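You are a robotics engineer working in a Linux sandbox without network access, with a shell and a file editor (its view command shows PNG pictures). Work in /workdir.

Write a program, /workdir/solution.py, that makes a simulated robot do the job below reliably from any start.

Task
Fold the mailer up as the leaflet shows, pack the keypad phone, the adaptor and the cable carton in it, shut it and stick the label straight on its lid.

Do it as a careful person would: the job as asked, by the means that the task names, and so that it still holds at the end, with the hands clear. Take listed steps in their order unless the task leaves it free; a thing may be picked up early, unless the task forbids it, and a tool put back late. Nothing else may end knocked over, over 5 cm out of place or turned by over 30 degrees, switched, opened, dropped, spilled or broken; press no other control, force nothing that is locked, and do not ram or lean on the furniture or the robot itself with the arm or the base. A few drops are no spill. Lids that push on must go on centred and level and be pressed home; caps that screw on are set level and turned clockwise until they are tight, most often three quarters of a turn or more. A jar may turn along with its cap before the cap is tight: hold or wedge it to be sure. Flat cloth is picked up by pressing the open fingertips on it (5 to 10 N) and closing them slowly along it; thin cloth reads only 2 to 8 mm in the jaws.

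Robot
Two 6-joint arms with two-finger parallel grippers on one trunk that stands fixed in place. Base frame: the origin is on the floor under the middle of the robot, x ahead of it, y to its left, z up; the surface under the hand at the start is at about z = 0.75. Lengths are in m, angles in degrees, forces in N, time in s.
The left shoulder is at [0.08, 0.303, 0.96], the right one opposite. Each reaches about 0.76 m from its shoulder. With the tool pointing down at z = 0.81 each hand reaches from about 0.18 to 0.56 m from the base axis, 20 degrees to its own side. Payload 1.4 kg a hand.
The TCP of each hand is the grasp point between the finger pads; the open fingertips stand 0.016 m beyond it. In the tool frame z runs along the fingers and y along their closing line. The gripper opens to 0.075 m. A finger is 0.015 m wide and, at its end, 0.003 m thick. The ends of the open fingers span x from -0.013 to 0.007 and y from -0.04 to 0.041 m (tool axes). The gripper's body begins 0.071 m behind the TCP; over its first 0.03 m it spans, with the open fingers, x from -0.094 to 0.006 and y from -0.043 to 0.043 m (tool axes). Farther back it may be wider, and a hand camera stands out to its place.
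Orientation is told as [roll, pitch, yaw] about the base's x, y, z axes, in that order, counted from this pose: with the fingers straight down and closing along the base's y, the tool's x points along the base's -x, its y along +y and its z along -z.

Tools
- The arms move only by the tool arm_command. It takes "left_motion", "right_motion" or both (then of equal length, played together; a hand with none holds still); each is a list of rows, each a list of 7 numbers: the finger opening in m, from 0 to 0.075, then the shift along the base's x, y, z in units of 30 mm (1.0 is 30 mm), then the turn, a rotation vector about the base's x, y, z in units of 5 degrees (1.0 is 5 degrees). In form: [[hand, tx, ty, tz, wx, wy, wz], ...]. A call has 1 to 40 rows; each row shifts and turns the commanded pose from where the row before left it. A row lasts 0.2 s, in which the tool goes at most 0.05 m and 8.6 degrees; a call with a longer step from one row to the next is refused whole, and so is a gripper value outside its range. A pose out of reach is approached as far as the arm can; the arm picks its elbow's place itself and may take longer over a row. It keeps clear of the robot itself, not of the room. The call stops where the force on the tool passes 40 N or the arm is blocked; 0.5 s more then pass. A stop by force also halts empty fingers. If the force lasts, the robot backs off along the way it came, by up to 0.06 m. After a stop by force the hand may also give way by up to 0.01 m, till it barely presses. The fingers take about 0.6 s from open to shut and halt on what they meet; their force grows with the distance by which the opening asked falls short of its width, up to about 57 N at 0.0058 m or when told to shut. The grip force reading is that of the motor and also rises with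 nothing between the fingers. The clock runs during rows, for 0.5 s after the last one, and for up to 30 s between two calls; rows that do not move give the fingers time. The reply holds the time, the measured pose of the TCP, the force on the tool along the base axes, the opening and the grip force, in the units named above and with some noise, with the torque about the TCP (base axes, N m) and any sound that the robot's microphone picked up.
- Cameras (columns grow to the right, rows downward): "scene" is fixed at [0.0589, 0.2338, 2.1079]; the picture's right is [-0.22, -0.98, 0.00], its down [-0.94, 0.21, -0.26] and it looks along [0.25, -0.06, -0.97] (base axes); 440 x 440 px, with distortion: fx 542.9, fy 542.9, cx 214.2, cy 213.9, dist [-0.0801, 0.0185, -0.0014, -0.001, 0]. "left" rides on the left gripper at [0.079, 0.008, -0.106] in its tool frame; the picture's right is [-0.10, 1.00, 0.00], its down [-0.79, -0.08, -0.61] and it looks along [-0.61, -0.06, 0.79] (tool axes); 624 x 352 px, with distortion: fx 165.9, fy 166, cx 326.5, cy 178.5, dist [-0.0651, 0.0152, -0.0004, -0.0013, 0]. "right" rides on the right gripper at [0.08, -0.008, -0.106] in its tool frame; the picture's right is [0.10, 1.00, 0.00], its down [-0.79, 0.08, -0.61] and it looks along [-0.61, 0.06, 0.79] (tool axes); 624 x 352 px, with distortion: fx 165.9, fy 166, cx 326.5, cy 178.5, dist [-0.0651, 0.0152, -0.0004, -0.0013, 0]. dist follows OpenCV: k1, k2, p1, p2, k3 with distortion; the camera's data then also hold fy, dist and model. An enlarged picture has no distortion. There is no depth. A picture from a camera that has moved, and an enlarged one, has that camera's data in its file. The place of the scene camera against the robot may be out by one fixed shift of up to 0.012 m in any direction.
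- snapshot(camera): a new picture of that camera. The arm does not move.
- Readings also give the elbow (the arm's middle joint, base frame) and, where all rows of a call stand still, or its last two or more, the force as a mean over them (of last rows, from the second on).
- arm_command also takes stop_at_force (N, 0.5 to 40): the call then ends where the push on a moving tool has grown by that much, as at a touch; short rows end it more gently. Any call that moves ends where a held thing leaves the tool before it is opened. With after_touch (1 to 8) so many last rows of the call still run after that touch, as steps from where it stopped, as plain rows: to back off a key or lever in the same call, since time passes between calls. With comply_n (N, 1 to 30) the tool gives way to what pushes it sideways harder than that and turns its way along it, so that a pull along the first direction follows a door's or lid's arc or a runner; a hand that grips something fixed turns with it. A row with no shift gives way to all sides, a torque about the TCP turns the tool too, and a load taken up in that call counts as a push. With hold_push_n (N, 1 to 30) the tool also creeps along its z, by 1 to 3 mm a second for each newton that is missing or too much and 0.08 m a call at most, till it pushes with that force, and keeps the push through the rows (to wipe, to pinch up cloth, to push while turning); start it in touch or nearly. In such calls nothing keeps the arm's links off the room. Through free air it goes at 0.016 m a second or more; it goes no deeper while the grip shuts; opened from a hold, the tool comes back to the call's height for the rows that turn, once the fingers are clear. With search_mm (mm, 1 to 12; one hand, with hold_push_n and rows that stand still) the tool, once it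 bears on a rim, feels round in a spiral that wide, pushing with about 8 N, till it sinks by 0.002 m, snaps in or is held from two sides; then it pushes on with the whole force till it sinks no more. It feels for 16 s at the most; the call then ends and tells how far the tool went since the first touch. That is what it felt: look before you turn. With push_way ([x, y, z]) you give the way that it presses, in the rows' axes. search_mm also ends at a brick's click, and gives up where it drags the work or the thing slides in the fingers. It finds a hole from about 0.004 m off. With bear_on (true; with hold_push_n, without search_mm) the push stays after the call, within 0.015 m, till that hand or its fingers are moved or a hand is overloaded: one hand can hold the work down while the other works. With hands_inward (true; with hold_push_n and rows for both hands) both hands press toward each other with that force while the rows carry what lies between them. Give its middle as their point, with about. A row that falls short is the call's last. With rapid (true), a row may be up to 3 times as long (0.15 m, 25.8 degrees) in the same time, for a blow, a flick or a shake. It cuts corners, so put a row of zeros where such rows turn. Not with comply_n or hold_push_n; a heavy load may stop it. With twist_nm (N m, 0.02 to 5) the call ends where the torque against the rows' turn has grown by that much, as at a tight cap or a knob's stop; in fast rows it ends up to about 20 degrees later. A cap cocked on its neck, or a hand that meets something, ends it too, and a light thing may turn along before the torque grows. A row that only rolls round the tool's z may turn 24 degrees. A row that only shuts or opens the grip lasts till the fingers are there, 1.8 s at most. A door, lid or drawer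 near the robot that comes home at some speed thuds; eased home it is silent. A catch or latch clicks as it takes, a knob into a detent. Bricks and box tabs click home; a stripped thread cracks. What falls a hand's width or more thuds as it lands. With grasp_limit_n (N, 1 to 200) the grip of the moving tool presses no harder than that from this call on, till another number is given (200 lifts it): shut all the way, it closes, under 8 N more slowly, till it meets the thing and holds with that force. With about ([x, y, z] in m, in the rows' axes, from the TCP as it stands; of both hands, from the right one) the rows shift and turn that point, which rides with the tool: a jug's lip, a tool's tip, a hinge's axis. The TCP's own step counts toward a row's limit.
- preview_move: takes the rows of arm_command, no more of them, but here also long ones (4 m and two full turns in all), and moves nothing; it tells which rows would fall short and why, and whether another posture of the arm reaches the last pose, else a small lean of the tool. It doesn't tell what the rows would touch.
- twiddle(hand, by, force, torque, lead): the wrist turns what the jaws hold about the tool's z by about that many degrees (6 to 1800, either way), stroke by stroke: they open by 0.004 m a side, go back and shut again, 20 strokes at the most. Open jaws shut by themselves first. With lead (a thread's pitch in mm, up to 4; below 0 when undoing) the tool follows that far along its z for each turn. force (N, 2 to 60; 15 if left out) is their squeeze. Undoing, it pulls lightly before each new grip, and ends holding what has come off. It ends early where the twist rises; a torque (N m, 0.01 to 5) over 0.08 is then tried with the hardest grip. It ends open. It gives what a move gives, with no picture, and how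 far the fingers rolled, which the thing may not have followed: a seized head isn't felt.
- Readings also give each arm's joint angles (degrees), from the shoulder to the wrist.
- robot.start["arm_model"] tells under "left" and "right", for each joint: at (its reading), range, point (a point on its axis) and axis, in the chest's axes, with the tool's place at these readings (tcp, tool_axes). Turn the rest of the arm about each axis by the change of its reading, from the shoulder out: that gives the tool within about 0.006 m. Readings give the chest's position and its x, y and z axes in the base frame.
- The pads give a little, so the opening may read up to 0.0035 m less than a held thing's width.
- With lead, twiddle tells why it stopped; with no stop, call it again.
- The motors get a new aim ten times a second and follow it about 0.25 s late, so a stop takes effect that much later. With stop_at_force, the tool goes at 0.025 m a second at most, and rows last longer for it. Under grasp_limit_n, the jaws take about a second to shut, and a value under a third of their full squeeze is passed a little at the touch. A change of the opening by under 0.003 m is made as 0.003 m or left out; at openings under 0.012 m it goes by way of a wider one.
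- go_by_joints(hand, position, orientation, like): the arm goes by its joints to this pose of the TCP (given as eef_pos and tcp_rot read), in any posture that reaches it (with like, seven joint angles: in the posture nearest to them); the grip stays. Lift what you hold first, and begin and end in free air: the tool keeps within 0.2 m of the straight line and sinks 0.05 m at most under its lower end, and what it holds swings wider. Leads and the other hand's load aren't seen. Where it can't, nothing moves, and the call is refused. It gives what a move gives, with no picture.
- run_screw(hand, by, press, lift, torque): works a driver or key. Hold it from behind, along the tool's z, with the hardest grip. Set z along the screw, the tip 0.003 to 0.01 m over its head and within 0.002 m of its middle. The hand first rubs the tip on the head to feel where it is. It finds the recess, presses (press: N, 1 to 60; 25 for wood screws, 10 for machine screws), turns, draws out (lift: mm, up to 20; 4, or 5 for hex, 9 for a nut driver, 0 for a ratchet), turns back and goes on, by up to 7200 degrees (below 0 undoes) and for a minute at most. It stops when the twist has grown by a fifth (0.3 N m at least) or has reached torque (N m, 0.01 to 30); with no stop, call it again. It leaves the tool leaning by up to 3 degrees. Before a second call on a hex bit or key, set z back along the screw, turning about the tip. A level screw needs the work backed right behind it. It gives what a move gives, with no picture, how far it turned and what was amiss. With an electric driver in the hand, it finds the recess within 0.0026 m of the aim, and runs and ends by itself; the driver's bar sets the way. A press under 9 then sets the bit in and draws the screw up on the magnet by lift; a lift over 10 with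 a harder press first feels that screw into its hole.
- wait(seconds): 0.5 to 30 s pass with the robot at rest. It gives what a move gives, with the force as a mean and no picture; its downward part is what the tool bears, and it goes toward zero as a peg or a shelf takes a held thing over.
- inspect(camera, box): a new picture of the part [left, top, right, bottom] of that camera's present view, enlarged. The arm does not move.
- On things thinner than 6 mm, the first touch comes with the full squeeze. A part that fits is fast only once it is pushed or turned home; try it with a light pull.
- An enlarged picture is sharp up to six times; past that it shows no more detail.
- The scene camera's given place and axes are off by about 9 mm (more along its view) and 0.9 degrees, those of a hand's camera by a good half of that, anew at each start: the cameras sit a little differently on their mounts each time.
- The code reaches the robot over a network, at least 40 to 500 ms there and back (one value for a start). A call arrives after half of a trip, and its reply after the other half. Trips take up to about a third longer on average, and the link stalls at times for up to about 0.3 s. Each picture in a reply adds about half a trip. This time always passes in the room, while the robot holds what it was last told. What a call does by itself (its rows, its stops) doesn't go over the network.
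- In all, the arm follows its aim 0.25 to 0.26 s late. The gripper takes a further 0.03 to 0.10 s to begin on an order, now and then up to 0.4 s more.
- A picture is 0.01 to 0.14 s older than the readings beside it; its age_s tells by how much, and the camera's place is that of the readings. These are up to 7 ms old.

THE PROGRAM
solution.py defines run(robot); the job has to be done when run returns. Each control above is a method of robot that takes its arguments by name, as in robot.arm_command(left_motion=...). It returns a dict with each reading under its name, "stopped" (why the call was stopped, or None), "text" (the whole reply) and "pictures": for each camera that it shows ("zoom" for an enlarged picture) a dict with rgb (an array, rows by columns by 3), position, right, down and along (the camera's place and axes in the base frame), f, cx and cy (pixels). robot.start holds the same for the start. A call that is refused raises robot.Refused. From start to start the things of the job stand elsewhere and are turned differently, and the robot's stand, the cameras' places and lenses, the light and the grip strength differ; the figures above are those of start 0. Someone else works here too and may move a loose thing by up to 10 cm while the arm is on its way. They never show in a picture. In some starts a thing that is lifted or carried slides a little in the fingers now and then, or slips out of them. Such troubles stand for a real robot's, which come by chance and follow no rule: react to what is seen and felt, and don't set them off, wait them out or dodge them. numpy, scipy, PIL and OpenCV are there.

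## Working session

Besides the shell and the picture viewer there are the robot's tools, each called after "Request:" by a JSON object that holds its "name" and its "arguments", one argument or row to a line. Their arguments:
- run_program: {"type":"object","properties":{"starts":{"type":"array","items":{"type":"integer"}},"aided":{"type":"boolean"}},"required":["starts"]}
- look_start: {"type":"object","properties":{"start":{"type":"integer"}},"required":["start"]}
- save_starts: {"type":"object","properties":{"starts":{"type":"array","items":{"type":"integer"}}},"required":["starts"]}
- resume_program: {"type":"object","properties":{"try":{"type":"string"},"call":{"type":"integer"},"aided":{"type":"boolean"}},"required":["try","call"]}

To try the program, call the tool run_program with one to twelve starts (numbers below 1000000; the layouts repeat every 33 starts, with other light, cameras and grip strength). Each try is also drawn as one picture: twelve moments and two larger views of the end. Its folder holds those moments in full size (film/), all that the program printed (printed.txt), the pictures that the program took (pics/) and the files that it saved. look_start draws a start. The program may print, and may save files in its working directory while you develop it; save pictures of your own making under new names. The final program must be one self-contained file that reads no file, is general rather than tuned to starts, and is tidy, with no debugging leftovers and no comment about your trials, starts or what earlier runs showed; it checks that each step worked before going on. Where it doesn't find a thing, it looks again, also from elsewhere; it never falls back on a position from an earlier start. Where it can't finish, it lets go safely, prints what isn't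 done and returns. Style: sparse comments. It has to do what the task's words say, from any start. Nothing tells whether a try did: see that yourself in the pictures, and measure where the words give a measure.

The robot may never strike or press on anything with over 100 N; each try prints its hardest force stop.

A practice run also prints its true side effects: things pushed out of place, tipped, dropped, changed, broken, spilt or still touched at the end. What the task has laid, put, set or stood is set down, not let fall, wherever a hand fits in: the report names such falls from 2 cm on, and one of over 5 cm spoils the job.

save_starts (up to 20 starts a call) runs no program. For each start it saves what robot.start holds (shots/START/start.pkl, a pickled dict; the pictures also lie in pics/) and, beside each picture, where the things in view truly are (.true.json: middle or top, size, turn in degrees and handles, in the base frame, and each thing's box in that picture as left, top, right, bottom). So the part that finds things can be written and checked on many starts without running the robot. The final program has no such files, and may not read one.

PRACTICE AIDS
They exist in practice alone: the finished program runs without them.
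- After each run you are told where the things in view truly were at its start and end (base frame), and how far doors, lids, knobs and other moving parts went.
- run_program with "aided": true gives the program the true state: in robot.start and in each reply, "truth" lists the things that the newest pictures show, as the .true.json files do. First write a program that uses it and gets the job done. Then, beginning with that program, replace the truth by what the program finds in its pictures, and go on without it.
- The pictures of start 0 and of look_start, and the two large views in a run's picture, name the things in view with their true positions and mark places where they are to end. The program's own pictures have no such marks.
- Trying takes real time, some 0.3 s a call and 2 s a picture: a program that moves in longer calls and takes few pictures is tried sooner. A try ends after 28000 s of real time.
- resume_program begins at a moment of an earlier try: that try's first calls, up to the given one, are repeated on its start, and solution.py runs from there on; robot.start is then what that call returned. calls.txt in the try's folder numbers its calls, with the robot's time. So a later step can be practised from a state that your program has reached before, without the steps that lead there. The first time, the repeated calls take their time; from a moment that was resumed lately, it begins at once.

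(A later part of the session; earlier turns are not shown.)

```bash
cd /workdir && cat tools/smoke.py tools/smoke_stubs.py; cat src/b_see.py
```

```text
"""Runs solution.py (dev build) against a kinematic fake robot: catches Python errors only."""
import sys, os, pickle, copy, time, builtins
import numpy as np
from scipy.spatial.transform import Rotation as Rot
os.makedirs('/tmp/smoke', exist_ok=True); os.chdir('/tmp/smoke')
G = {'__name__': 'solution'}
exec(compile(open('/workdir/solution.py').read(), 'solution.py', 'exec'), G)
RUN = '/workdir/runs/' + (sys.argv[1] if len(sys.argv) > 1 else '087_start131'); N = int(RUN.split('start')[1]) % 33
START = pickle.load(open('/workdir/shots/%d/start.pkl' % N, 'rb'))
import json, glob, cv2
def load(f): return json.load(open(f[:-4] + '.json')) | {'rgb': cv2.imread(f)[..., ::-1].copy()}
START['pictures']['scene'] = load(sorted(glob.glob(RUN + '/pics/*_scene.png'))[1])
class Fake:
    class Refused(Exception): pass
    def __init__(s):
        s.start = dict(START); s.t = 0.0
        s.truth = json.load(open(glob.glob('/workdir/shots/%d/pics/*scene.true.json' % N)[0]))
        s.truth = s.truth if isinstance(s.truth, list) else list(s.truth.values())[0]
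        s.start['truth'] = s.truth
        s.arm = {h: G['Arm'](h, START) for h in G['HANDS']}
        s.pose = {h: copy.deepcopy(a.reading) for h, a in s.arm.items()}; s.first = dict(s.pose); s.rows = 0; s.calls = 0; s.pics = 0
    def reply(s, **k):
        r = dict(clock=s.t, stopped=None, text='clock: 0\nheard: click, click' if s.clicking else 'clock: 0', pictures={}, truth=s.truth)
        for h, a in s.arm.items():
            p = s.pose[h]; a.q, miss = a.inverse(p, a.q)
            r[h + '_eef_pos'] = p.p.tolist(); r[h + '_tcp_rot'] = Rot.from_matrix(p.R @ G['DOWN']).as_euler('xyz', degrees=True).tolist()
            r[h + '_width'] = max(p.w, s.width); q = np.zeros(7); q[a.JOINTS] = np.degrees(a.q); r[h + '_joint angles'] = q.tolist()
            r[h + '_contact_force'] = [0, 0, 0]; r[h + '_grasp_force'] = 20.0; r[h + '_torque'] = [0, 0, 0]
        return r | k
    clicking = False; width = 0.003
    def arm_command(s, **k):
        s.calls += 1; n = set()
        s.clicking = k.get('grasp_limit_n') == 8
        for h in s.arm:
            rows = k.get(h + '_motion')
            if rows is None: continue
            json.dumps(rows, allow_nan=False); assert 1 <= len(rows) <= 40; n.add(len(rows))
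            for w, *d in rows:
                d = np.array(d); assert 0 <= w <= .075 and np.linalg.norm(d[:3]) * .03 <= .05 and np.linalg.norm(d[3:]) * 5 <= 8.6
                p = s.pose[h]; s.pose[h] = G['Pose'](p.p + .03 * d[:3], G['expm'](np.radians(5 * d[3:])) @ p.R, w)
                s.arm[h].q, _ = s.arm[h].inverse(s.pose[h], s.arm[h].q)
        assert len(n) == 1; s.rows += max(n); s.t += .2 * max(n) + .8
        return s.reply()
    def preview_move(s, **k): return dict(text='ok', stopped=None)
    def wait(s, seconds): s.t += seconds; return s.reply()
    def pic(s, camera):
        p = dict(START['pictures'][camera])
        if camera in s.arm:
            a, b = s.first[camera], s.pose[camera]; T = b.R @ a.R.T
            p['position'] = b.p + T @ (np.array(p['position']) - a.p)
            for k in ('right', 'down', 'along'): p[k] = T @ np.array(p[k])
        return p
    def snapshot(s, camera): s.pics += 1; s.t += .5; return s.reply(pictures={camera: s.pic(camera)})
    def inspect(s, camera, box):
        s.pics += 1; s.t += .5; p = s.pic(camera); l, t, r, b = box; H, W = p['rgb'].shape[:2]
        assert 0 <= l < r <= W and 0 <= t < b <= H, box
        k = max(H, W) / max(r - l, b - t)
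        p['rgb'] = cv2.resize(p['rgb'][t:b, l:r], None, fx=k, fy=k); p['f'] *= k; p['fy'] = p.get('fy', p['f'] / k) * k
        p['cx'] = (p['cx'] - l + .5) * k - .5; p['cy'] = (p['cy'] - t + .5) * k - .5
        return s.reply(pictures={'zoom': p})
def force(owner, name, result, run=True):
    f = owner[name] if isinstance(owner, dict) else getattr(owner, name)
    def g(*a, **k):
        try: r = f(*a, **k) if run else None
        except G['Trouble']: r = None
        return result(r, *a, **k)
    owner.__setitem__(name, g) if isinstance(owner, dict) else setattr(owner, name, g)
exec(open('/workdir/tools/smoke_stubs.py').read())
robot = Fake(); t0 = time.time()
G['run'](robot)
print('calls', robot.calls, 'rows', robot.rows, 'pics', robot.pics, 'sim t %.0f' % robot.t, 'real %.0f' % (time.time() - t0))
if os.path.exists('log.txt'): os.system('grep -E -A12 "#### (FAIL|extra)" log.txt; grep "^#### " log.txt')
Job, Packer, Thing, Mailer, Frame, Worker, Eyes, Relief, Labeller = (G[n] for n in 'Job Packer Thing Mailer Frame Worker Eyes Relief Labeller'.split())
if 'FAILED' in G: G['FAILED'].clear()
def measured(r, j, names, span, variants=({},)):
    folds = j.mailer.folds | variants[0]
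    if 50 < folds['back'] < 84 and folds['left back ear']: folds['back'] += 3
    return .9, Mailer(j.frame, folds), r[2]
force(Job, 'measure', measured)
force(Relief, 'fold', lambda r, s, m, name, angles: m.folds[name])
force(Eyes, 'calibrate', lambda r, e, s, t, m: (m, np.zeros(3)), run=False)
_find = Job.find_blank
def find(j):
    if j.room is None: _find(j)
Job.find_blank = find
def dragged(r, j, frames):
    if r: j.mailer.frame = frames[-1]
    return r
force(Job, 'drag', dragged)
force(Thing, 'in_place', lambda r, *a: True)
force(Packer, 'holds', lambda r, *a: True)
force(Thing, 'search', lambda r, t, *a: (.9, t.frame) if t.frame else r)
_n = [0]
def seen_label(r, j, near):
    _n[0] += 1
    return Frame(*near.o[:2], near.yaw + (3 if _n[0] == 1 else 0))
force(Labeller, 'see_label', seen_label)
_fit = G['fit_label']
G['fit_label'] = lambda view, frame, z, spread, reaches: _fit(view, frame, z, spread, reaches) if len(reaches) == 3 or z < .07 else (frame, z, 1.0)
Fake.width = .0055
force(Worker, 'raise_side', lambda r, *a: True)


class View:
    """A picture and the camera that took it; less the camera's tone, white has no hue and the bench no light."""

    WOOD = vec(-0.26, 0.54, 0)

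    def __init__(self, picture, tone=(0, 0, 0)):
        self.rgb = np.asarray(picture["rgb"])
        self.o = vec(*picture["position"])
        axes = np.column_stack([picture[k] for k in ("right", "down", "along")])
        self.R = Rotation.from_matrix(axes).as_matrix()
        self.f = vec(picture["f"], picture.get("fy", picture["f"]))
        self.c = vec(picture["cx"], picture["cy"])
        self.dist = np.zeros(5) if picture.get("dist") is None else vec(*picture["dist"])
        self.size = vec(*self.rgb.shape[1::-1])
        self.log = np.log(cv2.GaussianBlur(self.rgb.astype(np.float32), (0, 0), 0.8) + 6)
        self.hue = cv2.GaussianBlur(self.log[..., [1, 0]] - self.log[..., [0, 2]], (0, 0), 1.0) - np.float32(tone[:2])
        self.log -= np.float32(tone[2])

    def tone(self):
        """The camera's tone, from the bench: the warmest of the common colours before the robot."""
        grid = np.dstack([*np.mgrid[0.3:0.7:0.005, -0.4:0.4:0.005], np.full((80, 160), BENCH)])
        px = self.project(grid)
        use = self.shows(px) & ((grid - self.o) @ self.R[:, 2] > 0.05)
        colours = np.dstack([self.sample(self.hue, px), self.sample(self.log, px)[..., 1]])[use]
        colours = colours[(colours[:, 1] - colours[:, 0] > 0.35) & (colours[:, 2] > 3.5)]
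        pale = colours[:, 0] - 0.4 * colours[:, 1]
        return np.median(colours[abs(pale - np.percentile(pale, 15)) < 0.05], 0) - self.WOOD

    def moved(self, x, pivot):
        view, turn = copy.copy(self), expm(x[3:])
        view.o, view.R = pivot + turn @ (self.o - pivot) + x[:3], turn @ self.R
        return view

    def project(self, P):
        Q = (P - self.o) @ self.R
        n = np.clip(Q[..., :2] / np.maximum(Q[..., 2:], 1e-3), -4, 4)
        x, y = n[..., 0], n[..., 1]
        k1, k2, p1, p2, _ = self.dist
        r = x * x + y * y
        s = 1 + k1 * r + k2 * r * r
        return np.stack([x * s + 2 * p1 * x * y + p2 * (r + 2 * x * x),
                         y * s + p1 * (r + 2 * y * y) + 2 * p2 * x * y], -1) * self.f + self.c

    def rays(self, px):
        n = ((np.asarray(px, float) - self.c) / self.f).reshape(-1, 1, 2)
        n = cv2.undistortPoints(n, np.eye(3), self.dist)[:, 0]
        return np.c_[n, np.ones(len(n))] @ self.R.T

    def lift(self, px, z):
        d = self.rays(px)
        return self.o + d * (z - self.o[2]) / d[:, 2:]

    def shows(self, px, margin=0):
        return ((px > margin) & (px < self.size - 1 - margin)).all(-1)

    def sample(self, image, px):
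        px = px.astype(np.float32)
        return cv2.remap(image, px[..., 0], px[..., 1], cv2.INTER_LINEAR, borderMode=cv2.BORDER_REPLICATE)


def mirrored(half):
    return half + [(u, -v) for u, v in half[::-1]]


def blank_panels():
    """Each panel's parent, the way it reaches out from its crease, and its outline in mm."""
    panels = {
        "floor": (None, (0, 0), mirrored([(-54, 95.7), (54, 95.7)])),
        "front": ("floor", (-1, 0), mirrored([(-106, 2), (-109, 8), (-116.2, 10.5), (-116.2, 92.2), (-54, 92.2)])),
        "back": ("floor", (1, 0), mirrored([(54, 92.2), (117, 92.2)])),
        "lid": ("back", (1, 0), mirrored([(117, 84.5), (221.5, 84.5)])),
        "tuck": ("lid", (1, 0), mirrored([(221.5, 80), (260, 80), (272, 74), (278, 57)])),
    }
    ear = [(56.5, 92.2), (56.5, 139), (60, 142), (99.5, 142), (113.5, 118), (115, 92.2)]
    sides = {
        "front ear": ("front", [(-u, v) for u, v in ear[::-1]]),
        "back ear": ("back", ear),
        "outer": ("floor", [(-55.5, 95.7), (-55.5, 158.8), (55.5, 158.8), (55.5, 95.7)]),
        "top": ("outer", [(-52, 158.8), (-52, 165.6), (52, 165.6), (52, 158.8)]),
        "inner": ("top", [(-52, 165.6), (-48.5, 227.6), (48.5, 227.6), (52, 165.6)]),
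        "wing": ("lid", [(120, 84.5), (126, 103), (137, 117), (151, 130), (164, 138.5), (196, 138.5), (215, 84.5)]),
    }
    for hand, s in SIDE.items():
        for name, (parent, outline) in sides.items():
            parent = f"{hand} {parent}" if parent in sides else parent
            panels[f"{hand} {name}"] = (parent, (0, s), [(u, s * v) for u, v in outline[::s]])
    return panels


class Mailer:
    """Where the mailer lies and how far each crease is folded."""

    PANELS = blank_panels()
    CARD = 0.003

    def __init__(self, frame, folds=None):
        self.frame = frame
        self.folds = dict.fromkeys(self.PANELS, 0.0) | (folds or {})

    def varied(self, x, names=()):
        f = self.frame
        folds = {n: self.folds[n] + np.degrees(a) for n, a in zip(names, x[3:])}
        return Mailer(Frame(f.o[0] + x[0], f.o[1] + x[1], f.yaw + np.degrees(x[2])), self.folds | folds)

    @classmethod
    def outline(cls, name):
        flat = np.array(cls.PANELS[name][2]) / 1000
        return np.c_[flat, np.full(len(flat), cls.CARD / 2)]

    def placements(self):
        """For each panel, the turn and shift that take it from the flat blank to its place."""
        placed = {None: (self.frame.R, self.frame.o)}
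        for name, (parent, way, _) in self.PANELS.items():
            R, t = placed[parent]
            if self.folds[name]:
                way = vec(*way, 0)
                crease = way * (self.outline(name) @ way).min() + (0, 0, self.CARD / 2)
                turn = expm(cross(way, (0, 0, 1)) * np.radians(self.folds[name]))
                R, t = R @ turn, t + R @ (crease - turn @ crease)
            placed[name] = R, t
        del placed[None]
        return placed

    def polygons(self):
        return {name: self.outline(name) @ R.T + t for name, (R, t) in self.placements().items()}

    def distance(self, P):
        """How near these points come to the panels that stand up."""
        gaps = [1.0]
        for name, (R, t) in self.placements().items():
            corners, Q = self.outline(name), (P - t) @ R
            if (corners @ R[2] + t[2]).max() > BENCH + 0.012:
                gaps.append(np.linalg.norm(Q - np.clip(Q, corners.min(0), corners.max(0)), axis=1).min() - self.CARD / 2)
        return min(gaps)

    def silhouette(self, view):
        mask = np.zeros(view.rgb.shape[:2], np.uint8)
        for corners in self.polygons().values():
            ring = np.concatenate([np.linspace(a, b, 4, False) for a, b in zip(corners, np.roll(corners, -1, 0))])
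            cv2.fillPoly(mask, [np.round(view.project(ring) * 8).astype(np.int32)], 1, shift=3)
        return mask

    def shaded(self, view):
        """A picture with three layers: one for card, how light it is when lit from above, and one for its fluted edges."""
        image = np.zeros((*view.rgb.shape[:2], 3), np.float32)
        panels = [(self.outline(name) @ R.T + t, R[:, 2]) for name, (R, t) in self.placements().items()]
        for corners, normal in sorted(panels, key=lambda panel: panel[0][:, 2].mean()):
            half = normal * np.sign((view.o - corners[0]) @ normal) * self.CARD / 2
            near, far = np.round(view.project(np.array([corners + half, corners - half])) * 8).astype(np.int32)
            for edge in np.stack([near, far, np.roll(far, 1, 0), np.roll(near, 1, 0)], 1):
                cv2.fillPoly(image, [edge], (1, -0.3, 1), shift=3)
            cv2.fillPoly(image, [near], (1, 0.75 * abs(normal[2]) - 0.55, 0), shift=3)
        return image


def rim_samples(spacing=0.005):
    """Points along the edges of all panels, each with its edge's direction and its panel's number."""
    rows = []
    for k, name in enumerate(Mailer.PANELS):
        corners = Mailer.outline(name)
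        for a, b in zip(corners, np.roll(corners, -1, 0)):
            n = int(np.linalg.norm(b - a) / spacing)
            rows += [np.r_[a + (b - a) * (i + 0.5) / n, unit(b - a), k] for i in range(n) if n > 1]
    rows = np.array(rows)
    return rows[:, :3], rows[:, 3:6], rows[:, 6].astype(int)


RIM, RIM_WAY, RIM_PANEL = rim_samples()


def rim(mailer, eye):
    """The edge samples on the faces turned to the eye, their directions and the ways out of the card."""
    R, t = (np.array(a)[RIM_PANEL] for a in zip(*mailer.placements().values()))
    P, way, normal = np.einsum("nij,nj->ni", R, RIM) + t, np.einsum("nij,nj->ni", R, RIM_WAY), R[:, :, 2]
    facing = np.sign(((eye - P) * normal).sum(1))[:, None]
    return P + facing * normal * Mailer.CARD / 2, way, np.cross(normal, way)


def find_edges(view, mailer, reach):
    """Where, within reach pixels of the model's outline, the picture turns from card to bench."""
    P, way, out = rim(mailer, view.o)
    px = view.project(P)
    along = view.project(P + 1e-3 * way) - px
    normal = along[:, ::-1] * (-1, 1) / (np.linalg.norm(along, axis=1)[:, None] + 1e-9)
    normal *= np.sign((normal * (view.project(P + 1e-3 * out) - px)).sum(1))[:, None]
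    ray = P - view.o
    use = view.shows(px, 8) & (ray @ view.R[:, 2] > 0.4 * np.linalg.norm(ray, axis=1))
    beyond = px[:, None] + normal[:, None] * vec(2.5, 4, 6)[:, None]
    use &= ~view.sample(mailer.silhouette(view), beyond).any(1)
    s = np.arange(-reach - 4, reach + 4.1, 0.5)
    line = px[:, None] + normal[:, None] * s[:, None]
    hue, light = view.sample(view.hue, line), view.sample(view.log, line)[..., 1]

    def drop(a, k):
        return a[:, 8 - k:len(s) - 8 - k] - a[:, 8 + k:len(s) - 8 + k]

    score = drop(hue[..., 0], 6) + 0.3 * drop(light, 4) if reach > 5 else drop(light, 2)
    score *= (hue[:, :-16, 1] > 0.25) & (hue[:, 16:, 1] > 0.36) & (drop(hue[..., 0], 8) > 0.05)
    j, i = np.clip(score.argmax(1), 1, score.shape[1] - 2), np.arange(len(P))
    a, b, c = score[i, j - 1], score[i, j], score[i, j + 1]
    offset = s[8 + j] + 0.5 * np.clip(0.5 * (a - c) / np.minimum(a - 2 * b + c, -1e-6), -1, 1)
    found = use & (b > 0.1)
    unhidden = use & (hue[:, len(s) // 2 - 8, 1] > 0.25) & (hue[:, len(s) // 2 + 8, 1] > 0.36)
    return found, (px + normal * offset[:, None])[found], normal[found], max(unhidden.sum(), 0.4 * use.sum())


def fit_outline(vary, spread, reaches):
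    """Fits the unknowns of vary(x) -> (views, mailer) to the outline seen in the pictures.

    Gives them, their covariance and the share of the unhidden outline that was found where it should be.
    """
    x = np.zeros(len(spread))
    for reach in reaches:
        views, mailer = vary(x)
        edges = [find_edges(view, mailer, reach) for view in views]

        def misses(x):
            views, mailer = vary(x)
            return np.concatenate([((view.project(rim(mailer, view.o)[0][found]) - px) * normal).sum(1)
                                   for view, (found, px, normal, _) in zip(views, edges)])

        miss, scale = misses(x), max(0.5, reach / 5)
        J = np.column_stack([(misses(x + d) - miss) / 1e-5 for d in 1e-5 * np.eye(len(x))])
        step = np.zeros(len(x))
        for _ in range(12):
            weight = 1 / (scale ** 2 + (miss + J @ step) ** 2)
            information = (J.T * weight) @ J / 4 + np.diag(spread ** -2.0)
            step = -np.linalg.solve(information, (J.T * weight) @ miss / 4 + x / spread ** 2)
        x = x + step
    share = (abs(miss + J @ step) < 1).sum() / max(1, sum(e[3] for e in edges))
    return x, np.linalg.inv(information), share


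def card_colour(hue):
    """One for card, minus one for the bench, and nought for what may hide either."""
    return np.interp(hue[..., 0] - 0.4 * hue[..., 1], (-0.45, -0.35, -0.27, -0.2), (-1, 1, 1, 0)).astype(np.float32)


def climb(view, mailer, names, scored, turn, swing, count):
    """Varies the heading and these folds in turn; scored gives a trial's score and its best shift in the picture."""
    for scale in (1, 0.3):
        for name in (*names, None, *names[:1]):
            folds, (x, y, yaw) = mailer.folds, mailer.frame.place
            trials = [Mailer(Frame(x, y, yaw + turn * s), folds) if name is None else
                      Mailer(mailer.frame, folds | {name: folds[name] + swing * s}) for s in scale * np.linspace(-1, 1, count)]
            (_, shift), best = max(((scored(trial), trial) for trial in trials), key=lambda found: found[0][0])
            o = view.lift(view.project(best.frame.o) + shift, BENCH)[0]
            mailer = Mailer(Frame(*o[:2], best.frame.yaw), best.folds)
    return mailer


def peak(score):
    """The highest score, and how far from the middle it lies."""
    return score.max(), vec(*np.unravel_index(score.argmax(), score.shape)[::-1]) - (len(score) - 1) / 2


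def detail(image):
    return image - cv2.GaussianBlur(image, (0, 0), 3)


class Relief:
    """The fine changes of hue and light in a picture, to be matched against the faces of the folded mailer."""

    def __init__(self, view, edge):
        self.view, light = view, view.log[..., 1]
        self.card = np.maximum(card_colour(view.hue), -ramp(light, -0.75, -0.35))
        beyond = view.project(corners_of(edge - 0.3, edge, -0.6, 0.6) + BENCH * UP)
        cv2.fillPoly(self.card, [beyond.astype(np.int32)], 0)
        self.warm = cv2.erode(ramp(view.hue[..., 1] - view.hue[..., 0], 0.26, 0.44), np.ones((7, 7), np.uint8))[..., None]
        changes = detail(np.dstack([(view.hue[..., 0] - 0.4 * view.hue[..., 1]) / 0.04, view.log[..., 1] / 0.15]))
        grain = ramp(cv2.GaussianBlur(abs(light - cv2.GaussianBlur(light, (0, 0), 1.2)), (0, 0), 1), 0, 0.08)
        self.seen = detail(np.dstack([cv2.GaussianBlur(np.clip(changes, -1, 1) * self.warm, (0, 0), 1), 2 * grain]))

    def pixels(self, mailer, span):
        return int(span * self.view.f[0] / ((mailer.frame.o - self.view.o) @ self.view.R[:, 2]))

    def guesses(self, mailer, names, span):
        """The mailer where it was, and where its colour and its relief put it within this span."""
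        return mailer, self.cover(mailer, names, span), self.match(mailer, (), self.pixels(mailer, span), 6 + 100 * span)[0]

    def cover(self, mailer, names, span):
        """Searches for the silhouette that covers most card and least bench."""
        def halved(image):
            return cv2.resize(image.astype(np.float32), None, fx=0.5, fy=0.5, interpolation=cv2.INTER_AREA)

        def scored(trial):
            score, shift = peak(cv2.matchTemplate(card, halved(trial.silhouette(view)), cv2.TM_CCORR) - strayed)
            return score - 0.6 * sum(abs(trial.folds[name] - mailer.folds[name]) for name in names), 2 * shift

        view, n = self.view, self.pixels(mailer, span) // 2
        card = np.pad(halved(self.card), n)
        strayed = 40 * (np.mgrid[-n:n + 1, -n:n + 1] ** 2).sum(0) / n ** 2
        return climb(view, mailer, names, scored, 400 * span, 24 + 400 * span, 13)

    def match(self, mailer, names, n=6, turn=3):
        """The mailer fitted to within n pixels, and the share of the expected relief that is seen."""
        def scored(trial):
            shape = trial.shaded(self.view)[n:-n, n:-n]
            x, y, w, h = np.maximum(cv2.boundingRect(shape[..., 0].astype(np.uint8)), (0, 0, 1, 1))
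            score = cv2.matchTemplate(self.seen[y:y + h + 2 * n, x:x + w + 2 * n], shape[y:y + h, x:x + w], cv2.TM_CCORR)
            score, shift = peak(cv2.resize(score, None, fx=5, fy=5, interpolation=cv2.INTER_CUBIC))
            return score / (1 + sum(((trial.folds[name] - mailer.folds[name]) / 15) ** 2 for name in names)), shift / 5

        best = climb(self.view, mailer, names, scored, turn, 6, 7)
        shape = best.shaded(self.view)[..., :2]
        expected = (abs(detail(cv2.GaussianBlur(shape, (0, 0), 1))) * self.warm).sum()
        return best, (shape * self.seen[..., :2]).sum() / max(expected, 100)

    def fold(self, mailer, name, angles, trust=0.0):
        """The one of these angles at which this panel fits the picture best, with so much trust in the expected one."""
        def fit(angle):
            shape = Mailer(mailer.frame, mailer.folds | {name: angle}).shaded(self.view)
            return (shape * (self.seen + self.card[..., None] * (0.1, 0, 0))).sum() - trust * abs(angle - mailer.folds[name])

        return max(angles, key=fit)


def search_blank(view, near=None, cell=0.004):
    """Matches the flat blank, at every place and heading or near a frame, against the card's colour."""
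    n = int(0.31 / cell)
    middle, span = (vec(0.45, 0), 0.28) if near is None else (near.o, 0.05)
    steps = cell * np.arange(-n - int(span / cell), n + int(span / cell) + 1)
    x, y = np.meshgrid(middle[0] + steps, middle[1] + steps, indexing="ij")
    P = np.dstack([x, y, np.full_like(x, BENCH)])
    px, ray = view.project(P), P - view.o
    hue = view.sample(view.hue, px)
    seen = view.shows(px) & (ray @ view.R[:, 2] > 0.4 * np.linalg.norm(ray, axis=2))
    card = seen * card_colour(hue)
    best = (-np.inf,)
    for yaw in range(-180, 180, 4) if near is None else near.yaw + np.arange(-8, 9, 2):
        shape = np.zeros((2 * n + 1, 2 * n + 1), np.uint8)
        for corners in Mailer(Frame(0, 0, yaw)).polygons().values():
            cv2.fillPoly(shape, [np.round((corners[:, 1::-1] / cell + n) * 8).astype(np.int32)], 1, shift=3)
        pattern = 2.0 * shape - cv2.dilate(shape, np.ones((11, 11), np.uint8))
        score = cv2.matchTemplate(card, pattern.astype(np.float32), cv2.TM_CCORR) / abs(pattern).sum()
        i, j = np.unravel_index(score.argmax(), score.shape)
        best = max(best, (score[i, j], x[i + n, 0], y[0, j + n], yaw))
    return best[0], Mailer(Frame(*best[1:]))
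```

```bash
cd /workdir && sed -i 's/lambda r, s, m, name, angles: m.folds\[name\]/lambda r, s, m, name, *a: m.folds[name]/' tools/smoke_stubs.py && timeout 500 python tools/smoke.py 2>&1 | tail -20
```

```text
#### survey call 21 t=32 real 2
#### make_room call 36 t=53 real 5
#### place_blank call 103 t=141 real 8
#### fold_ends call 175 t=273 real 20
#### fold_left_ears call 208 t=334 real 26
#### fold_right_ears call 255 t=414 real 33
#### fold_left_side call 294 t=474 real 36
#### fold_right_side call 329 t=533 real 38
#### pack_all call 437 t=684 real 52
#### fold_flaps call 508 t=806 real 58
#### shut call 530 t=839 real 66
#### stick_label call 606 t=976 real 68
all steps
calls 513 rows 2631 pics 78 sim t 976 real 68
```

```bash
cd /workdir && cat src/c_room.py src/z_run.py
```

```text
BLANK = ((-0.117, 0.117, -0.142, 0.142), (-0.056, 0.056, -0.231, 0.231), (0.117, 0.278, -0.08, 0.08),
         (0.125, 0.21, -0.139, 0.139))
MIDDLE = vec(0.05, 0, 0)


def outline_points(boxes, spacing=0.012):
    rings = [corners_of(*box)[:, :2] for box in boxes]
    return np.concatenate([np.linspace(a, b, int(np.linalg.norm(b - a) / spacing) + 1, False)
                           for ring in rings for a, b in zip(ring, np.roll(ring, -1, 0))])


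@functools.cache
def hand_cloud(w):
    """Points on the fingers, the gripper and its camera, in the tool frame."""
    rings = [(corners_of(x, 0.006, *sorted((s * w / 2, s * (w / 2 + t)))), z) for s in (1, -1)
             for z, x, t in ((TIP, -0.005, 0.003), (0.004, -0.016, 0.006), (-0.009, -0.028, 0.009), (-0.034, -0.055, 0.017))]
    rings += [(corners_of(-0.094, 0.006, -0.045, 0.045), z) for z in (-0.06, -0.083)]
    rings += [(corners_of(-0.075, 0.1, -0.025, 0.025), z) for z in (-0.1, -0.135)]
    rings += [(corners_of(-0.08, 0, -0.045, 0.045), z) for z in (-0.17, -0.21)]
    return np.concatenate([np.linspace(a, b, int(np.linalg.norm(b - a) / 0.008) + 1, False) + (0, 0, z)
                           for ring, z in rings for a, b in zip(ring, np.roll(ring, -1, 0))])


class Stage:
    """A part of the work: where the arms can do it, and the room that it takes on the bench and above.

    Each row of reach holds a heading and the least and most x and y; front must stay on the bench.
    """

    def __init__(self, reach, best, low, tall, front):
        self.low, self.tall, self.front = low, tall, front
        reach, frames = np.array(reach, float), []
        for yaw in np.arange(reach[0, 0], reach[-1, 0] + 1, 5):
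            x0, x1, y0, y1 = (np.interp(yaw, reach[:, 0], column) for column in reach.T[1:])
            frames += [(x, y, yaw) for x in np.arange(np.ceil(x0 * 200), x1 * 200 + 0.1) / 200
                       for y in np.arange(np.ceil(y0 * 100), y1 * 100 + 0.1) / 100]
        self.frames = np.array(frames)
        self.unease = (((self.frames - best) / (0.06, 0.12, 30)) ** 2).sum(1)


STAGES = {
    "flat": Stage(((0, 0.37, 0.415, -0.01, 0.05), (10, 0.37, 0.43, -0.03, 0.09), (20, 0.365, 0.41, -0.01, 0.09)), (0.405, 0.02, 3),
                  BLANK + ((-0.165, -0.11, -0.08, 0.1), (0.15, 0.2, 0.1, 0.165), (0.06, 0.115, 0.2, 0.235)),
                  ((-0.03, 0.09, -0.255, -0.2), (0, 0.25, 0.14, 0.295)), (-0.062, 0.09)),
    "ears": Stage(((0, 0.385, 0.43, -0.04, 0.05), (10, 0.4, 0.44, -0.04, 0.11)), (0.41, 0.02, 3),
                  (BLANK[1], (-0.125, 0.095, -0.15, 0.175)),
                  ((-0.14, 0.05, -0.295, 0.295), (0.05, 0.085, -0.23, 0.23), (0.085, 0.185, 0.1, 0.29)), (-0.056, 0.05)),
    "left": Stage(((-5, 0.385, 0.44, -0.09, 0.1), (0, 0.385, 0.44, -0.09, 0.12), (10, 0.395, 0.44, -0.09, 0.12)), (0.41, 0.02, 0),
                  (BLANK[1], (-0.06, 0.06, 0.2, 0.255), (-0.135, -0.1, 0.295, 0.325)), ((-0.16, 0.055, 0.2, 0.365),), (-0.056, 0.05)),
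    "right": Stage(((0, 0.385, 0.44, -0.06, 0.18), (10, 0.39, 0.44, -0.06, 0.18)), (0.41, 0.02, 0),
                   ((-0.06, 0.06, -0.255, 0.13),), ((-0.16, 0.055, -0.375, -0.2),), (-0.056, 0.05)),
    "pack": Stage(((0, 0.385, 0.43, -0.05, 0.1), (10, 0.385, 0.43, -0.05, 0.1)), (0.41, -0.02, 3),
                  ((-0.06, 0.06, -0.1, 0.13),), ((0.04, 0.08, -0.14, 0.14), (-0.06, 0.06, -0.14, 0.2)), (-0.056, 0.05)),
    "shut": Stage(((5, 0.37, 0.415, 0.06, 0.12), (10, 0.37, 0.415, 0.06, 0.12)), (0.39, 0.075, 7),
                  ((-0.06, 0.06, -0.1, 0.1),), ((-0.11, 0, -0.25, 0.25),), (-0.056, 0.05)),
}


class Room:
    """The distances from what stands on the bench, and the plans that keep the work clear of it."""

    def __init__(self, view, mailer, things, label):
        top = self.top = Map(view, (0.5, 0.04), 0.6, 0.005)
        blank = top.painted(*mailer.polygons().values())
        feeder = top.painted(label.out(corners_of(*FEEDER)))
        known = top.painted(*(t.frame.out(corners_of(*t.box(0.015))) for t in things))
        share = (top.wood | blank | known | feeder)[:, abs(top.y[0] - 0.05) < 0.35].mean(1)
        self.edge = top.x[(share < 0.4) & (top.x[:, 0] < 0.4), 0].max() + 0.003
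        known |= cv2.dilate(blank.astype(np.uint8), np.ones((5, 5), np.uint8)) > 0
        clutter = (~top.wood & ~known & (top.x > self.edge + 0.012)).astype(np.uint8)
        _, labels, stats, _ = cv2.connectedComponentsWithStats(clutter)
        clutter &= stats[labels, cv2.CC_STAT_AREA] > 12
        self.tall = self.distances((cv2.morphologyEx(clutter, cv2.MORPH_OPEN, np.ones((6, 6), np.uint8)) > 0) | feeder)
        plinths = top.red & (self.tall < 0.035) & (self.distances(feeder) > 0.05) & ~known
        self.low = self.distances((clutter > 0) | feeder | plinths)

    def distances(self, mask):
        mask[0, 0] = True
        return ((distance_transform_edt(~mask) - distance_transform_edt(mask)) * self.top.cell).astype(np.float32)

    def around(self, *things):
        return self.distances(self.top.painted(*(t.frame.out(corners_of(*t.box())) for t in things)))

    def read(self, field, P):
        i, j = np.moveaxis(self.top.cells(P).astype(np.float32), 2, 0)
        return cv2.remap(field, j, i, cv2.INTER_LINEAR, borderMode=cv2.BORDER_REPLICATE)

    def clearance(self, P):
        return min(np.maximum(self.read(field, P[None]), P[:, 2] - BENCH - height).min()
                   for field, height in ((self.low, 0.016), (self.tall, 0.2)))

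    @staticmethod
    def spread(frames, points):
        c, s = cos(frames[:, 2:]), sin(frames[:, 2:])
        u, v = np.atleast_2d(points).T
        return np.dstack([frames[:, :1] + c * u - s * v, frames[:, 1:2] + s * u + c * v])

    def gap(self, field, frames, boxes):
        """For each frame, how near these boxes come to what the field measures."""
        return self.read(field, self.spread(frames, outline_points(boxes))).min(1)

    def crowding(self, field, frames, boxes, margin=0.022):
        return (np.maximum(margin - self.gap(field, frames, boxes), 0) / 0.012) ** 2

    def covering(self, field, frames, boxes, thing):
        inside = np.zeros(len(frames), bool)
        d = thing.frame.o[:2] - frames[:, :2]
        c, s = cos(frames[:, 2]), sin(frames[:, 2])
        u, v = c * d[:, 0] + s * d[:, 1], c * d[:, 1] - s * d[:, 0]
        for u0, u1, v0, v1 in boxes:
            inside |= (u0 < u) & (u < u1) & (v0 < v) & (v < v1)
        return inside | (self.gap(field, frames, boxes) < 0.014)

    def plan(self, start, things):
        """A frame for each stage, a way for the blank to the first, and the things that must give way."""
        fields, own, hits = [self.around(t) for t in things], [], []
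        for stage in STAGES.values():
            over = self.edge - self.spread(stage.frames, stage.front)[:, 0, 0]
            own.append(stage.unease + (np.maximum(over, 0) / 0.008) ** 2 + self.crowding(self.low, stage.frames, stage.low)
                       + self.crowding(self.tall, stage.frames, stage.tall))
            hits.append(np.array([self.covering(f, stage.frames, stage.low, t) for f, t in zip(fields, things)]))
        hits[-1][:] = False
        lattice = Lattice(self, start, fields, things)
        best = (np.inf,)
        for stay in map(np.array, itertools.product((1, 0), repeat=len(things))):
            costs = [c + 30 * stay @ h for c, h in zip(own, hits)]
            for k, stage in reversed(list(enumerate(STAGES.values()))[:-1]):
                costs[k] = costs[k] + (self.carrying(stage.frames, list(STAGES.values())[k + 1].frames) + costs[k + 1]).min(1)
            frames, cost = [], costs[0].min() + 2.5 * (1 - stay).sum()
            for stage, c in zip(STAGES.values(), costs):
                frames.append(stage.frames[(c + (self.carrying(frames[-1][None], stage.frames)[0] if frames else 0)).argmin()])
            effort, way = lattice.way(frames[0], stay)
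            if cost + effort < best[0]:
                best = cost + effort, dict(zip(STAGES, frames)), way, [t for t, s in zip(things, stay) if not s]
        return best

    def way(self, start, goal, things):
        return Lattice(self, start, [self.around(t) for t in things], things).way(goal, np.ones(len(things)))[1]

    def needed(self, frames, way):
        """The distance from the part of the bench that this plan needs."""
        rings = [Frame(*f).out(corners_of(*box)) for f in way for box in BLANK]
        rings += [Frame(*f).out(corners_of(*box)) for name, f in frames.items() if name != "shut" for box in STAGES[name].low]
        return self.distances(self.top.painted(*rings))

    def spots(self, thing, needed, others):
        """Places for a thing, the best first: clear of the work, with room for the fingers."""
        frames = np.moveaxis(np.mgrid[0.27:0.68:0.01, 0.04:0.5:0.01, -90:90:15], 0, 3).reshape(-1, 3)
        frames = frames[self.gap(np.minimum(needed, self.low), frames, [(0, 0.002, 0, 0.002)]) > 0.02]
        body, fingers = [oblong(thing.length + 2 * thing.pins, thing.width)], [thing.fingers()]
        near = np.minimum(self.around(*others), self.low)
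        over = self.edge + 0.015 - self.spread(frames, outline_points(body))[..., 0].min(1)
        cost = (self.crowding(needed, frames, body, 0.025) + 8 * self.crowding(near, frames, body + fingers, 0.016)
                + self.crowding(self.tall, frames, [(-0.13, 0.06, -0.06, 0.06)], 0.01) + (np.maximum(over, 0) / 0.01) ** 2
                + (((frames - (0.45, 0.3, -10)) / (0.3, 0.4, 150)) ** 2).sum(1))
        for other in others:
            cost += self.crowding(self.distances(self.top.painted(other.frame.out(corners_of(*other.fingers())))), frames, body, 0.012)
        return [(cost[k], Frame(*frames[k])) for k in cost.argsort()[:400]]

    @staticmethod
    def carrying(a, b):
        far = np.linalg.norm((a[:, None] - b) / (0.2, 0.3, 40), axis=2)
        return far + 0.3 * (far > 1e-6)


class Lattice:
    """The places and headings through which the flat blank can be slid."""

    STEP = vec(0.01, 0.015, 7.5)

    def __init__(self, room, start, fields, things):
        self.origin = vec(*start.out(MIDDLE)[:2], start.yaw)
        low = np.minimum(np.ceil(((max(0.33, room.edge + 0.07), -0.15) - self.origin[:2]) / self.STEP[:2]), 0)
        high = np.maximum(np.floor(((0.54, 0.18) - self.origin[:2]) / self.STEP[:2]), 0)
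        cells = np.moveaxis(np.mgrid[low[0]:high[0] + 1, low[1]:high[1] + 1, -28:29], 0, 3).reshape(-1, 3)
        self.middles = self.origin + cells * self.STEP
        self.frames = np.c_[room.spread(self.middles, -MIDDLE[:2])[:, 0], self.middles[:, 2]]
        self.crowding = np.concatenate([room.crowding(room.low, f, BLANK, 0.018) for f in np.array_split(self.frames, 4)])
        self.hits = np.array([np.concatenate([room.covering(field, f, BLANK, t) for f in np.array_split(self.frames, 4)])
                              for field, t in zip(fields, things)])
        self.first = abs(cells).sum(1).argmin()
        self.hits &= abs(cells).max(1) > 1
        self.pairs = cKDTree(cells).query_pairs(1.8, output_type="ndarray").T
        self.lengths = np.linalg.norm((cells[self.pairs[0]] - cells[self.pairs[1]]) * self.STEP * (1, 1, 0.002), axis=1)

    def way(self, goal, stay):
        toll = 1 + 3 * self.crowding + 300 * stay @ self.hits
        graph = csr_matrix((self.lengths * toll[self.pairs].mean(0), self.pairs), (len(toll),) * 2)
        effort, before = dijkstra(graph, False, self.first, True)
        off = self.frames - goal
        off[:, 2] = wrap(off[:, 2])
        node = (effort + 1000 * np.linalg.norm(off * (1, 1, 0.002), axis=1)).argmin()
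        way, total = [self.frames[node] - off[node]], effort[node]
        while before[node] >= 0:
            node = before[node]
            way.append(self.frames[node])
        return 4 * total, np.array(way[::-1])


class Worker(Labeller):
    def learn_cameras(self, places, frame=None):
        """Calibrates on the flat blank; again, if the blank was moved meanwhile."""
        errors = [self.arm[h].errors for h in HANDS] + [self.eyes.scene_error]
        for _ in range(3):
            self.calibrate(frame or self.frame, places)
            fitted = self.frame
            self.find_blank()
            if fitted.near(self.frame, 0.006, 2):
                self.mailer.frame = fitted
                return
            self.arm["left"].errors, self.arm["right"].errors, self.eyes.scene_error = errors
            self.find_blank()
        raise Trouble("the cameras could not be calibrated")

    def survey(self):
        self.park(*HANDS)
        self.find_blank()
        self.learn_cameras(ROUGH, Frame(*np.clip(self.frame.out(MIDDLE / 2)[:2], (0.38, -0.04), (0.43, 0.04)), 0))
        self.find_label()
        for thing in self.things:
            self.locate(thing)
        self.room = Room(self.eyes.look("scene"), self.mailer, self.things, self.label)

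    def make_room(self):
        _, self.plan, way, in_way = self.room.plan(self.frame, self.things)
        self.arrange(way, in_way)

    def slide_blank(self):
        goal = self.plan["flat"]
        for attempt in range(14):
            self.find_blank()
            if (abs(wrap(self.frame.place - goal)) < vec(0.007, 0.012, 3) * (1 + attempt / 8)).all():
                return
            way = self.room.way(self.frame, goal, self.things)
            turns = abs(wrap(way[:, 2] - self.frame.yaw))
            for most in (58, 42, 27, 12):
                part = way[:max(2, np.argmax(turns > most))] if turns.max() > most else way
                if self.drag([Frame(*f) for f in part[:1:-3][::-1]] or [Frame(*part[-1])]):
                    break
        raise Trouble("the blank could not be slid into place")

    def place_blank(self):
        self.slide_blank()
        self.arrange([])
        self.learn_cameras(FINE)

    def lift_front(self):
        for attempt in range(8):
            lifted = self.mailer.folds["front"] > 30
            if not lifted:
                if self.mailer.folds["back"] < 10 and not self.frame.near(Frame(*self.plan["flat"]), 0.03, 9):
                    self.park(*HANDS)
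                    self.slide_blank()
                lifted = self.pry_front((-0.047, -0.05, -0.044, -0.052)[attempt % 4])
                self.track()
            if lifted or attempt % 2:
                if self.scoop_front():
                    return
                self.find("front")
        raise Trouble("the front wall could not be lifted")

    def fold_ends(self):
        for _ in range(5):
            if self.mailer.folds["back"] < 14:
                self.lift_front()
                self.crack_back()
            if 14 <= self.mailer.folds["back"] < 38:
                self.tilt_back()
                self.track("back")
            if self.mailer.folds["back"] >= 38:
                if not self.frame.near(Frame(*self.plan["flat"]), 0.035, 11):
                    self.park(*HANDS)
                    self.secure("right", "flat", self.take_front)
                    self.leave("right")
                    self.find("back")
                self.raise_back()
            self.leave(*HANDS)
            self.find("back")
            if self.mailer.folds["back"] > 65:
                return
        raise Trouble("the back wall could not be folded up")

    def fold_ears(self, hand):
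        """Folds the two ears of one side in; says whether the front wall stayed up meanwhile."""
        ears = {wall: f"{hand} {wall} ear" for wall in ("back", "front")}
        for _ in range(2):
            self.see_folds(*(name for name in ears.values() if self.mailer.folds[name]))
            limp = [wall for wall, name in ears.items() if self.mailer.folds[name] < 72]
            for wall in limp:
                self.fold_ear(hand, wall, loose=hand == "left")
            if limp:
                self.park(hand)
                self.track("back")
                if not (self.pinches("right") or self.front_stands("left")):
                    return False
        self.mailer.folds |= dict.fromkeys(ears.values(), 88)
        return True

    def set_walls(self):
        """Stands both end walls just short of upright, and leaves the left hand holding them so."""
        for attempt in range(8):
            if not self.pinches("right"):
                self.leave(*HANDS)
                self.find("back")
                self.secure("right", "ears", self.take_front)
            if self.mailer.folds["back"] < 72 - 2 * attempt:
                self.stand_back()
            else:
                self.stand_front("right", 87)
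                self.clamp_ears("left")
                if self.pinches("left") and abs(self.mailer.folds["back"] - 86) < 2.5 + attempt / 3:
                    self.leave("right")
                    self.track("back")
                    if self.walls_stand("left", 3.2 + attempt / 3):
                        return
                self.leave("left")
            if self.pinches("right"):
                self.track("back")
        raise Trouble("the end walls do not stand")

    def fold_left_ears(self):
        self.secure("right", "ears", self.take_front)
        self.fold_ears("left")

    def fold_right_ears(self):
        for _ in range(4):
            self.set_walls()
            if self.fold_ears("right"):
                return
        raise Trouble("the front wall does not stay up")

    def fold_left_side(self):
        for attempt in range(5):
            if attempt:
                self.leave(*HANDS)
                self.fold_right_ears()
            self.secure("right", "left", self.take_ears)
            if self.walls_stand("right", 3.5 + attempt / 2) and self.raise_side("left") and self.roll_side("left"):
                return
        raise Trouble("the left side could not be rolled in")

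    def fold_right_side(self):
        for _ in range(3):
            self.secure("left", "right", self.take_ears)
            if self.raise_side("right") and self.roll_side("right"):
                self.mailer.folds |= {"front": 89, "back": 89}
                return
            self.leave("right")
        raise Trouble("the right side could not be rolled in")

    def pack_all(self):
        self.secure("left", "pack", self.take_ears)
        self.leave("left")
        for thing in list(self.things):
            self.pack(thing)
        self.find()

    def fold_flaps(self):
        least = {"tuck": 45, "right wing": 82, "left wing": 82}
        for _ in range(3):
            limp = [name for name in least if self.mailer.folds[name] < least[name]]
            if not limp:
                return
            for name in limp:
                hand = "left" if name == "left wing" else "right"
                if not self.pinches(OTHER[hand]):
                    self.leave(hand)
                self.secure(OTHER[hand], "shut", self.hold_front)
                self.fold_tuck() if name == "tuck" else self.fold_wing(hand)
                self.park(hand)
            self.leave(*HANDS)
            self.find()
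            self.see_folds(*least)
        if min(self.mailer.folds[name] - least[name] for name in least) < -10:
            raise Trouble("the flaps of the lid do not stay folded")

    def shut(self):
        for _ in range(4):
            if self.mailer.folds["lid"] < 20:
                self.fold_flaps()
            if self.mailer.folds["lid"] >= 62 or self.shut_lid():
                self.press_lid()
            self.park("left")
            self.mailer.folds["back"] = 91
            if not self.track(variants=[{"lid": a, "tuck": 90 if a > 60 else 66} for a in range(90, -1, -18)]):
                break
            if self.mailer.folds["lid"] > 84:
                return
            self.see_folds("tuck", "left wing", "right wing")
        raise Trouble("the lid could not be shut")

    def stick_label(self):
        for _ in range(3):
            self.take_label()
            goal = Frame(*self.frame.out((0.001, -0.001, 0))[:2], self.frame.yaw - 1)
            held, seen = self.lay_label(goal)
            if seen:
                break
            self.rig.nudge("right", (-0.02, -0.05, 0.08), 0.03)
            self.park("right")
        else:
            raise Trouble("the label did not get to the lid")
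        self.press_label(held, seen)
        self.track()
        seen = self.see_label(seen)
        if not seen or not seen.near(self.frame, 0.02, 6):
            raise Trouble("the label is not straight on the lid")

    def stand_clear(self):
        """Lets go of whatever the hands hold, without dropping it, and takes them away."""
        for hand, arm in self.arm.items():
            self.rig.relax(hand)
            if arm.actual.p[2] < BENCH + 0.2:
                arm.aim = arm.actual.opened(arm.aim.w)
                self.release(hand, min(OPEN, arm.reading.w + 0.025))
            self.park(hand)

    def steps(self):
        return (self.survey, self.make_room, self.place_blank, self.fold_ends, self.fold_left_ears, self.fold_right_ears,
                self.fold_left_side, self.fold_right_side, self.pack_all, self.fold_flaps, self.shut, self.stick_label)


def run(robot):
    job = Worker(robot)
    steps = job.steps()
    for k, step in enumerate(steps):
        try:
            step()
        except (Trouble, robot.Refused) as trouble:
            job.stand_clear()
            print(f"Stopped: {trouble}. Not done:", ", ".join(s.__name__.replace("_", " ") for s in steps[k:]))
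            return
    print("The mailer is folded, packed, shut and labelled.")
```

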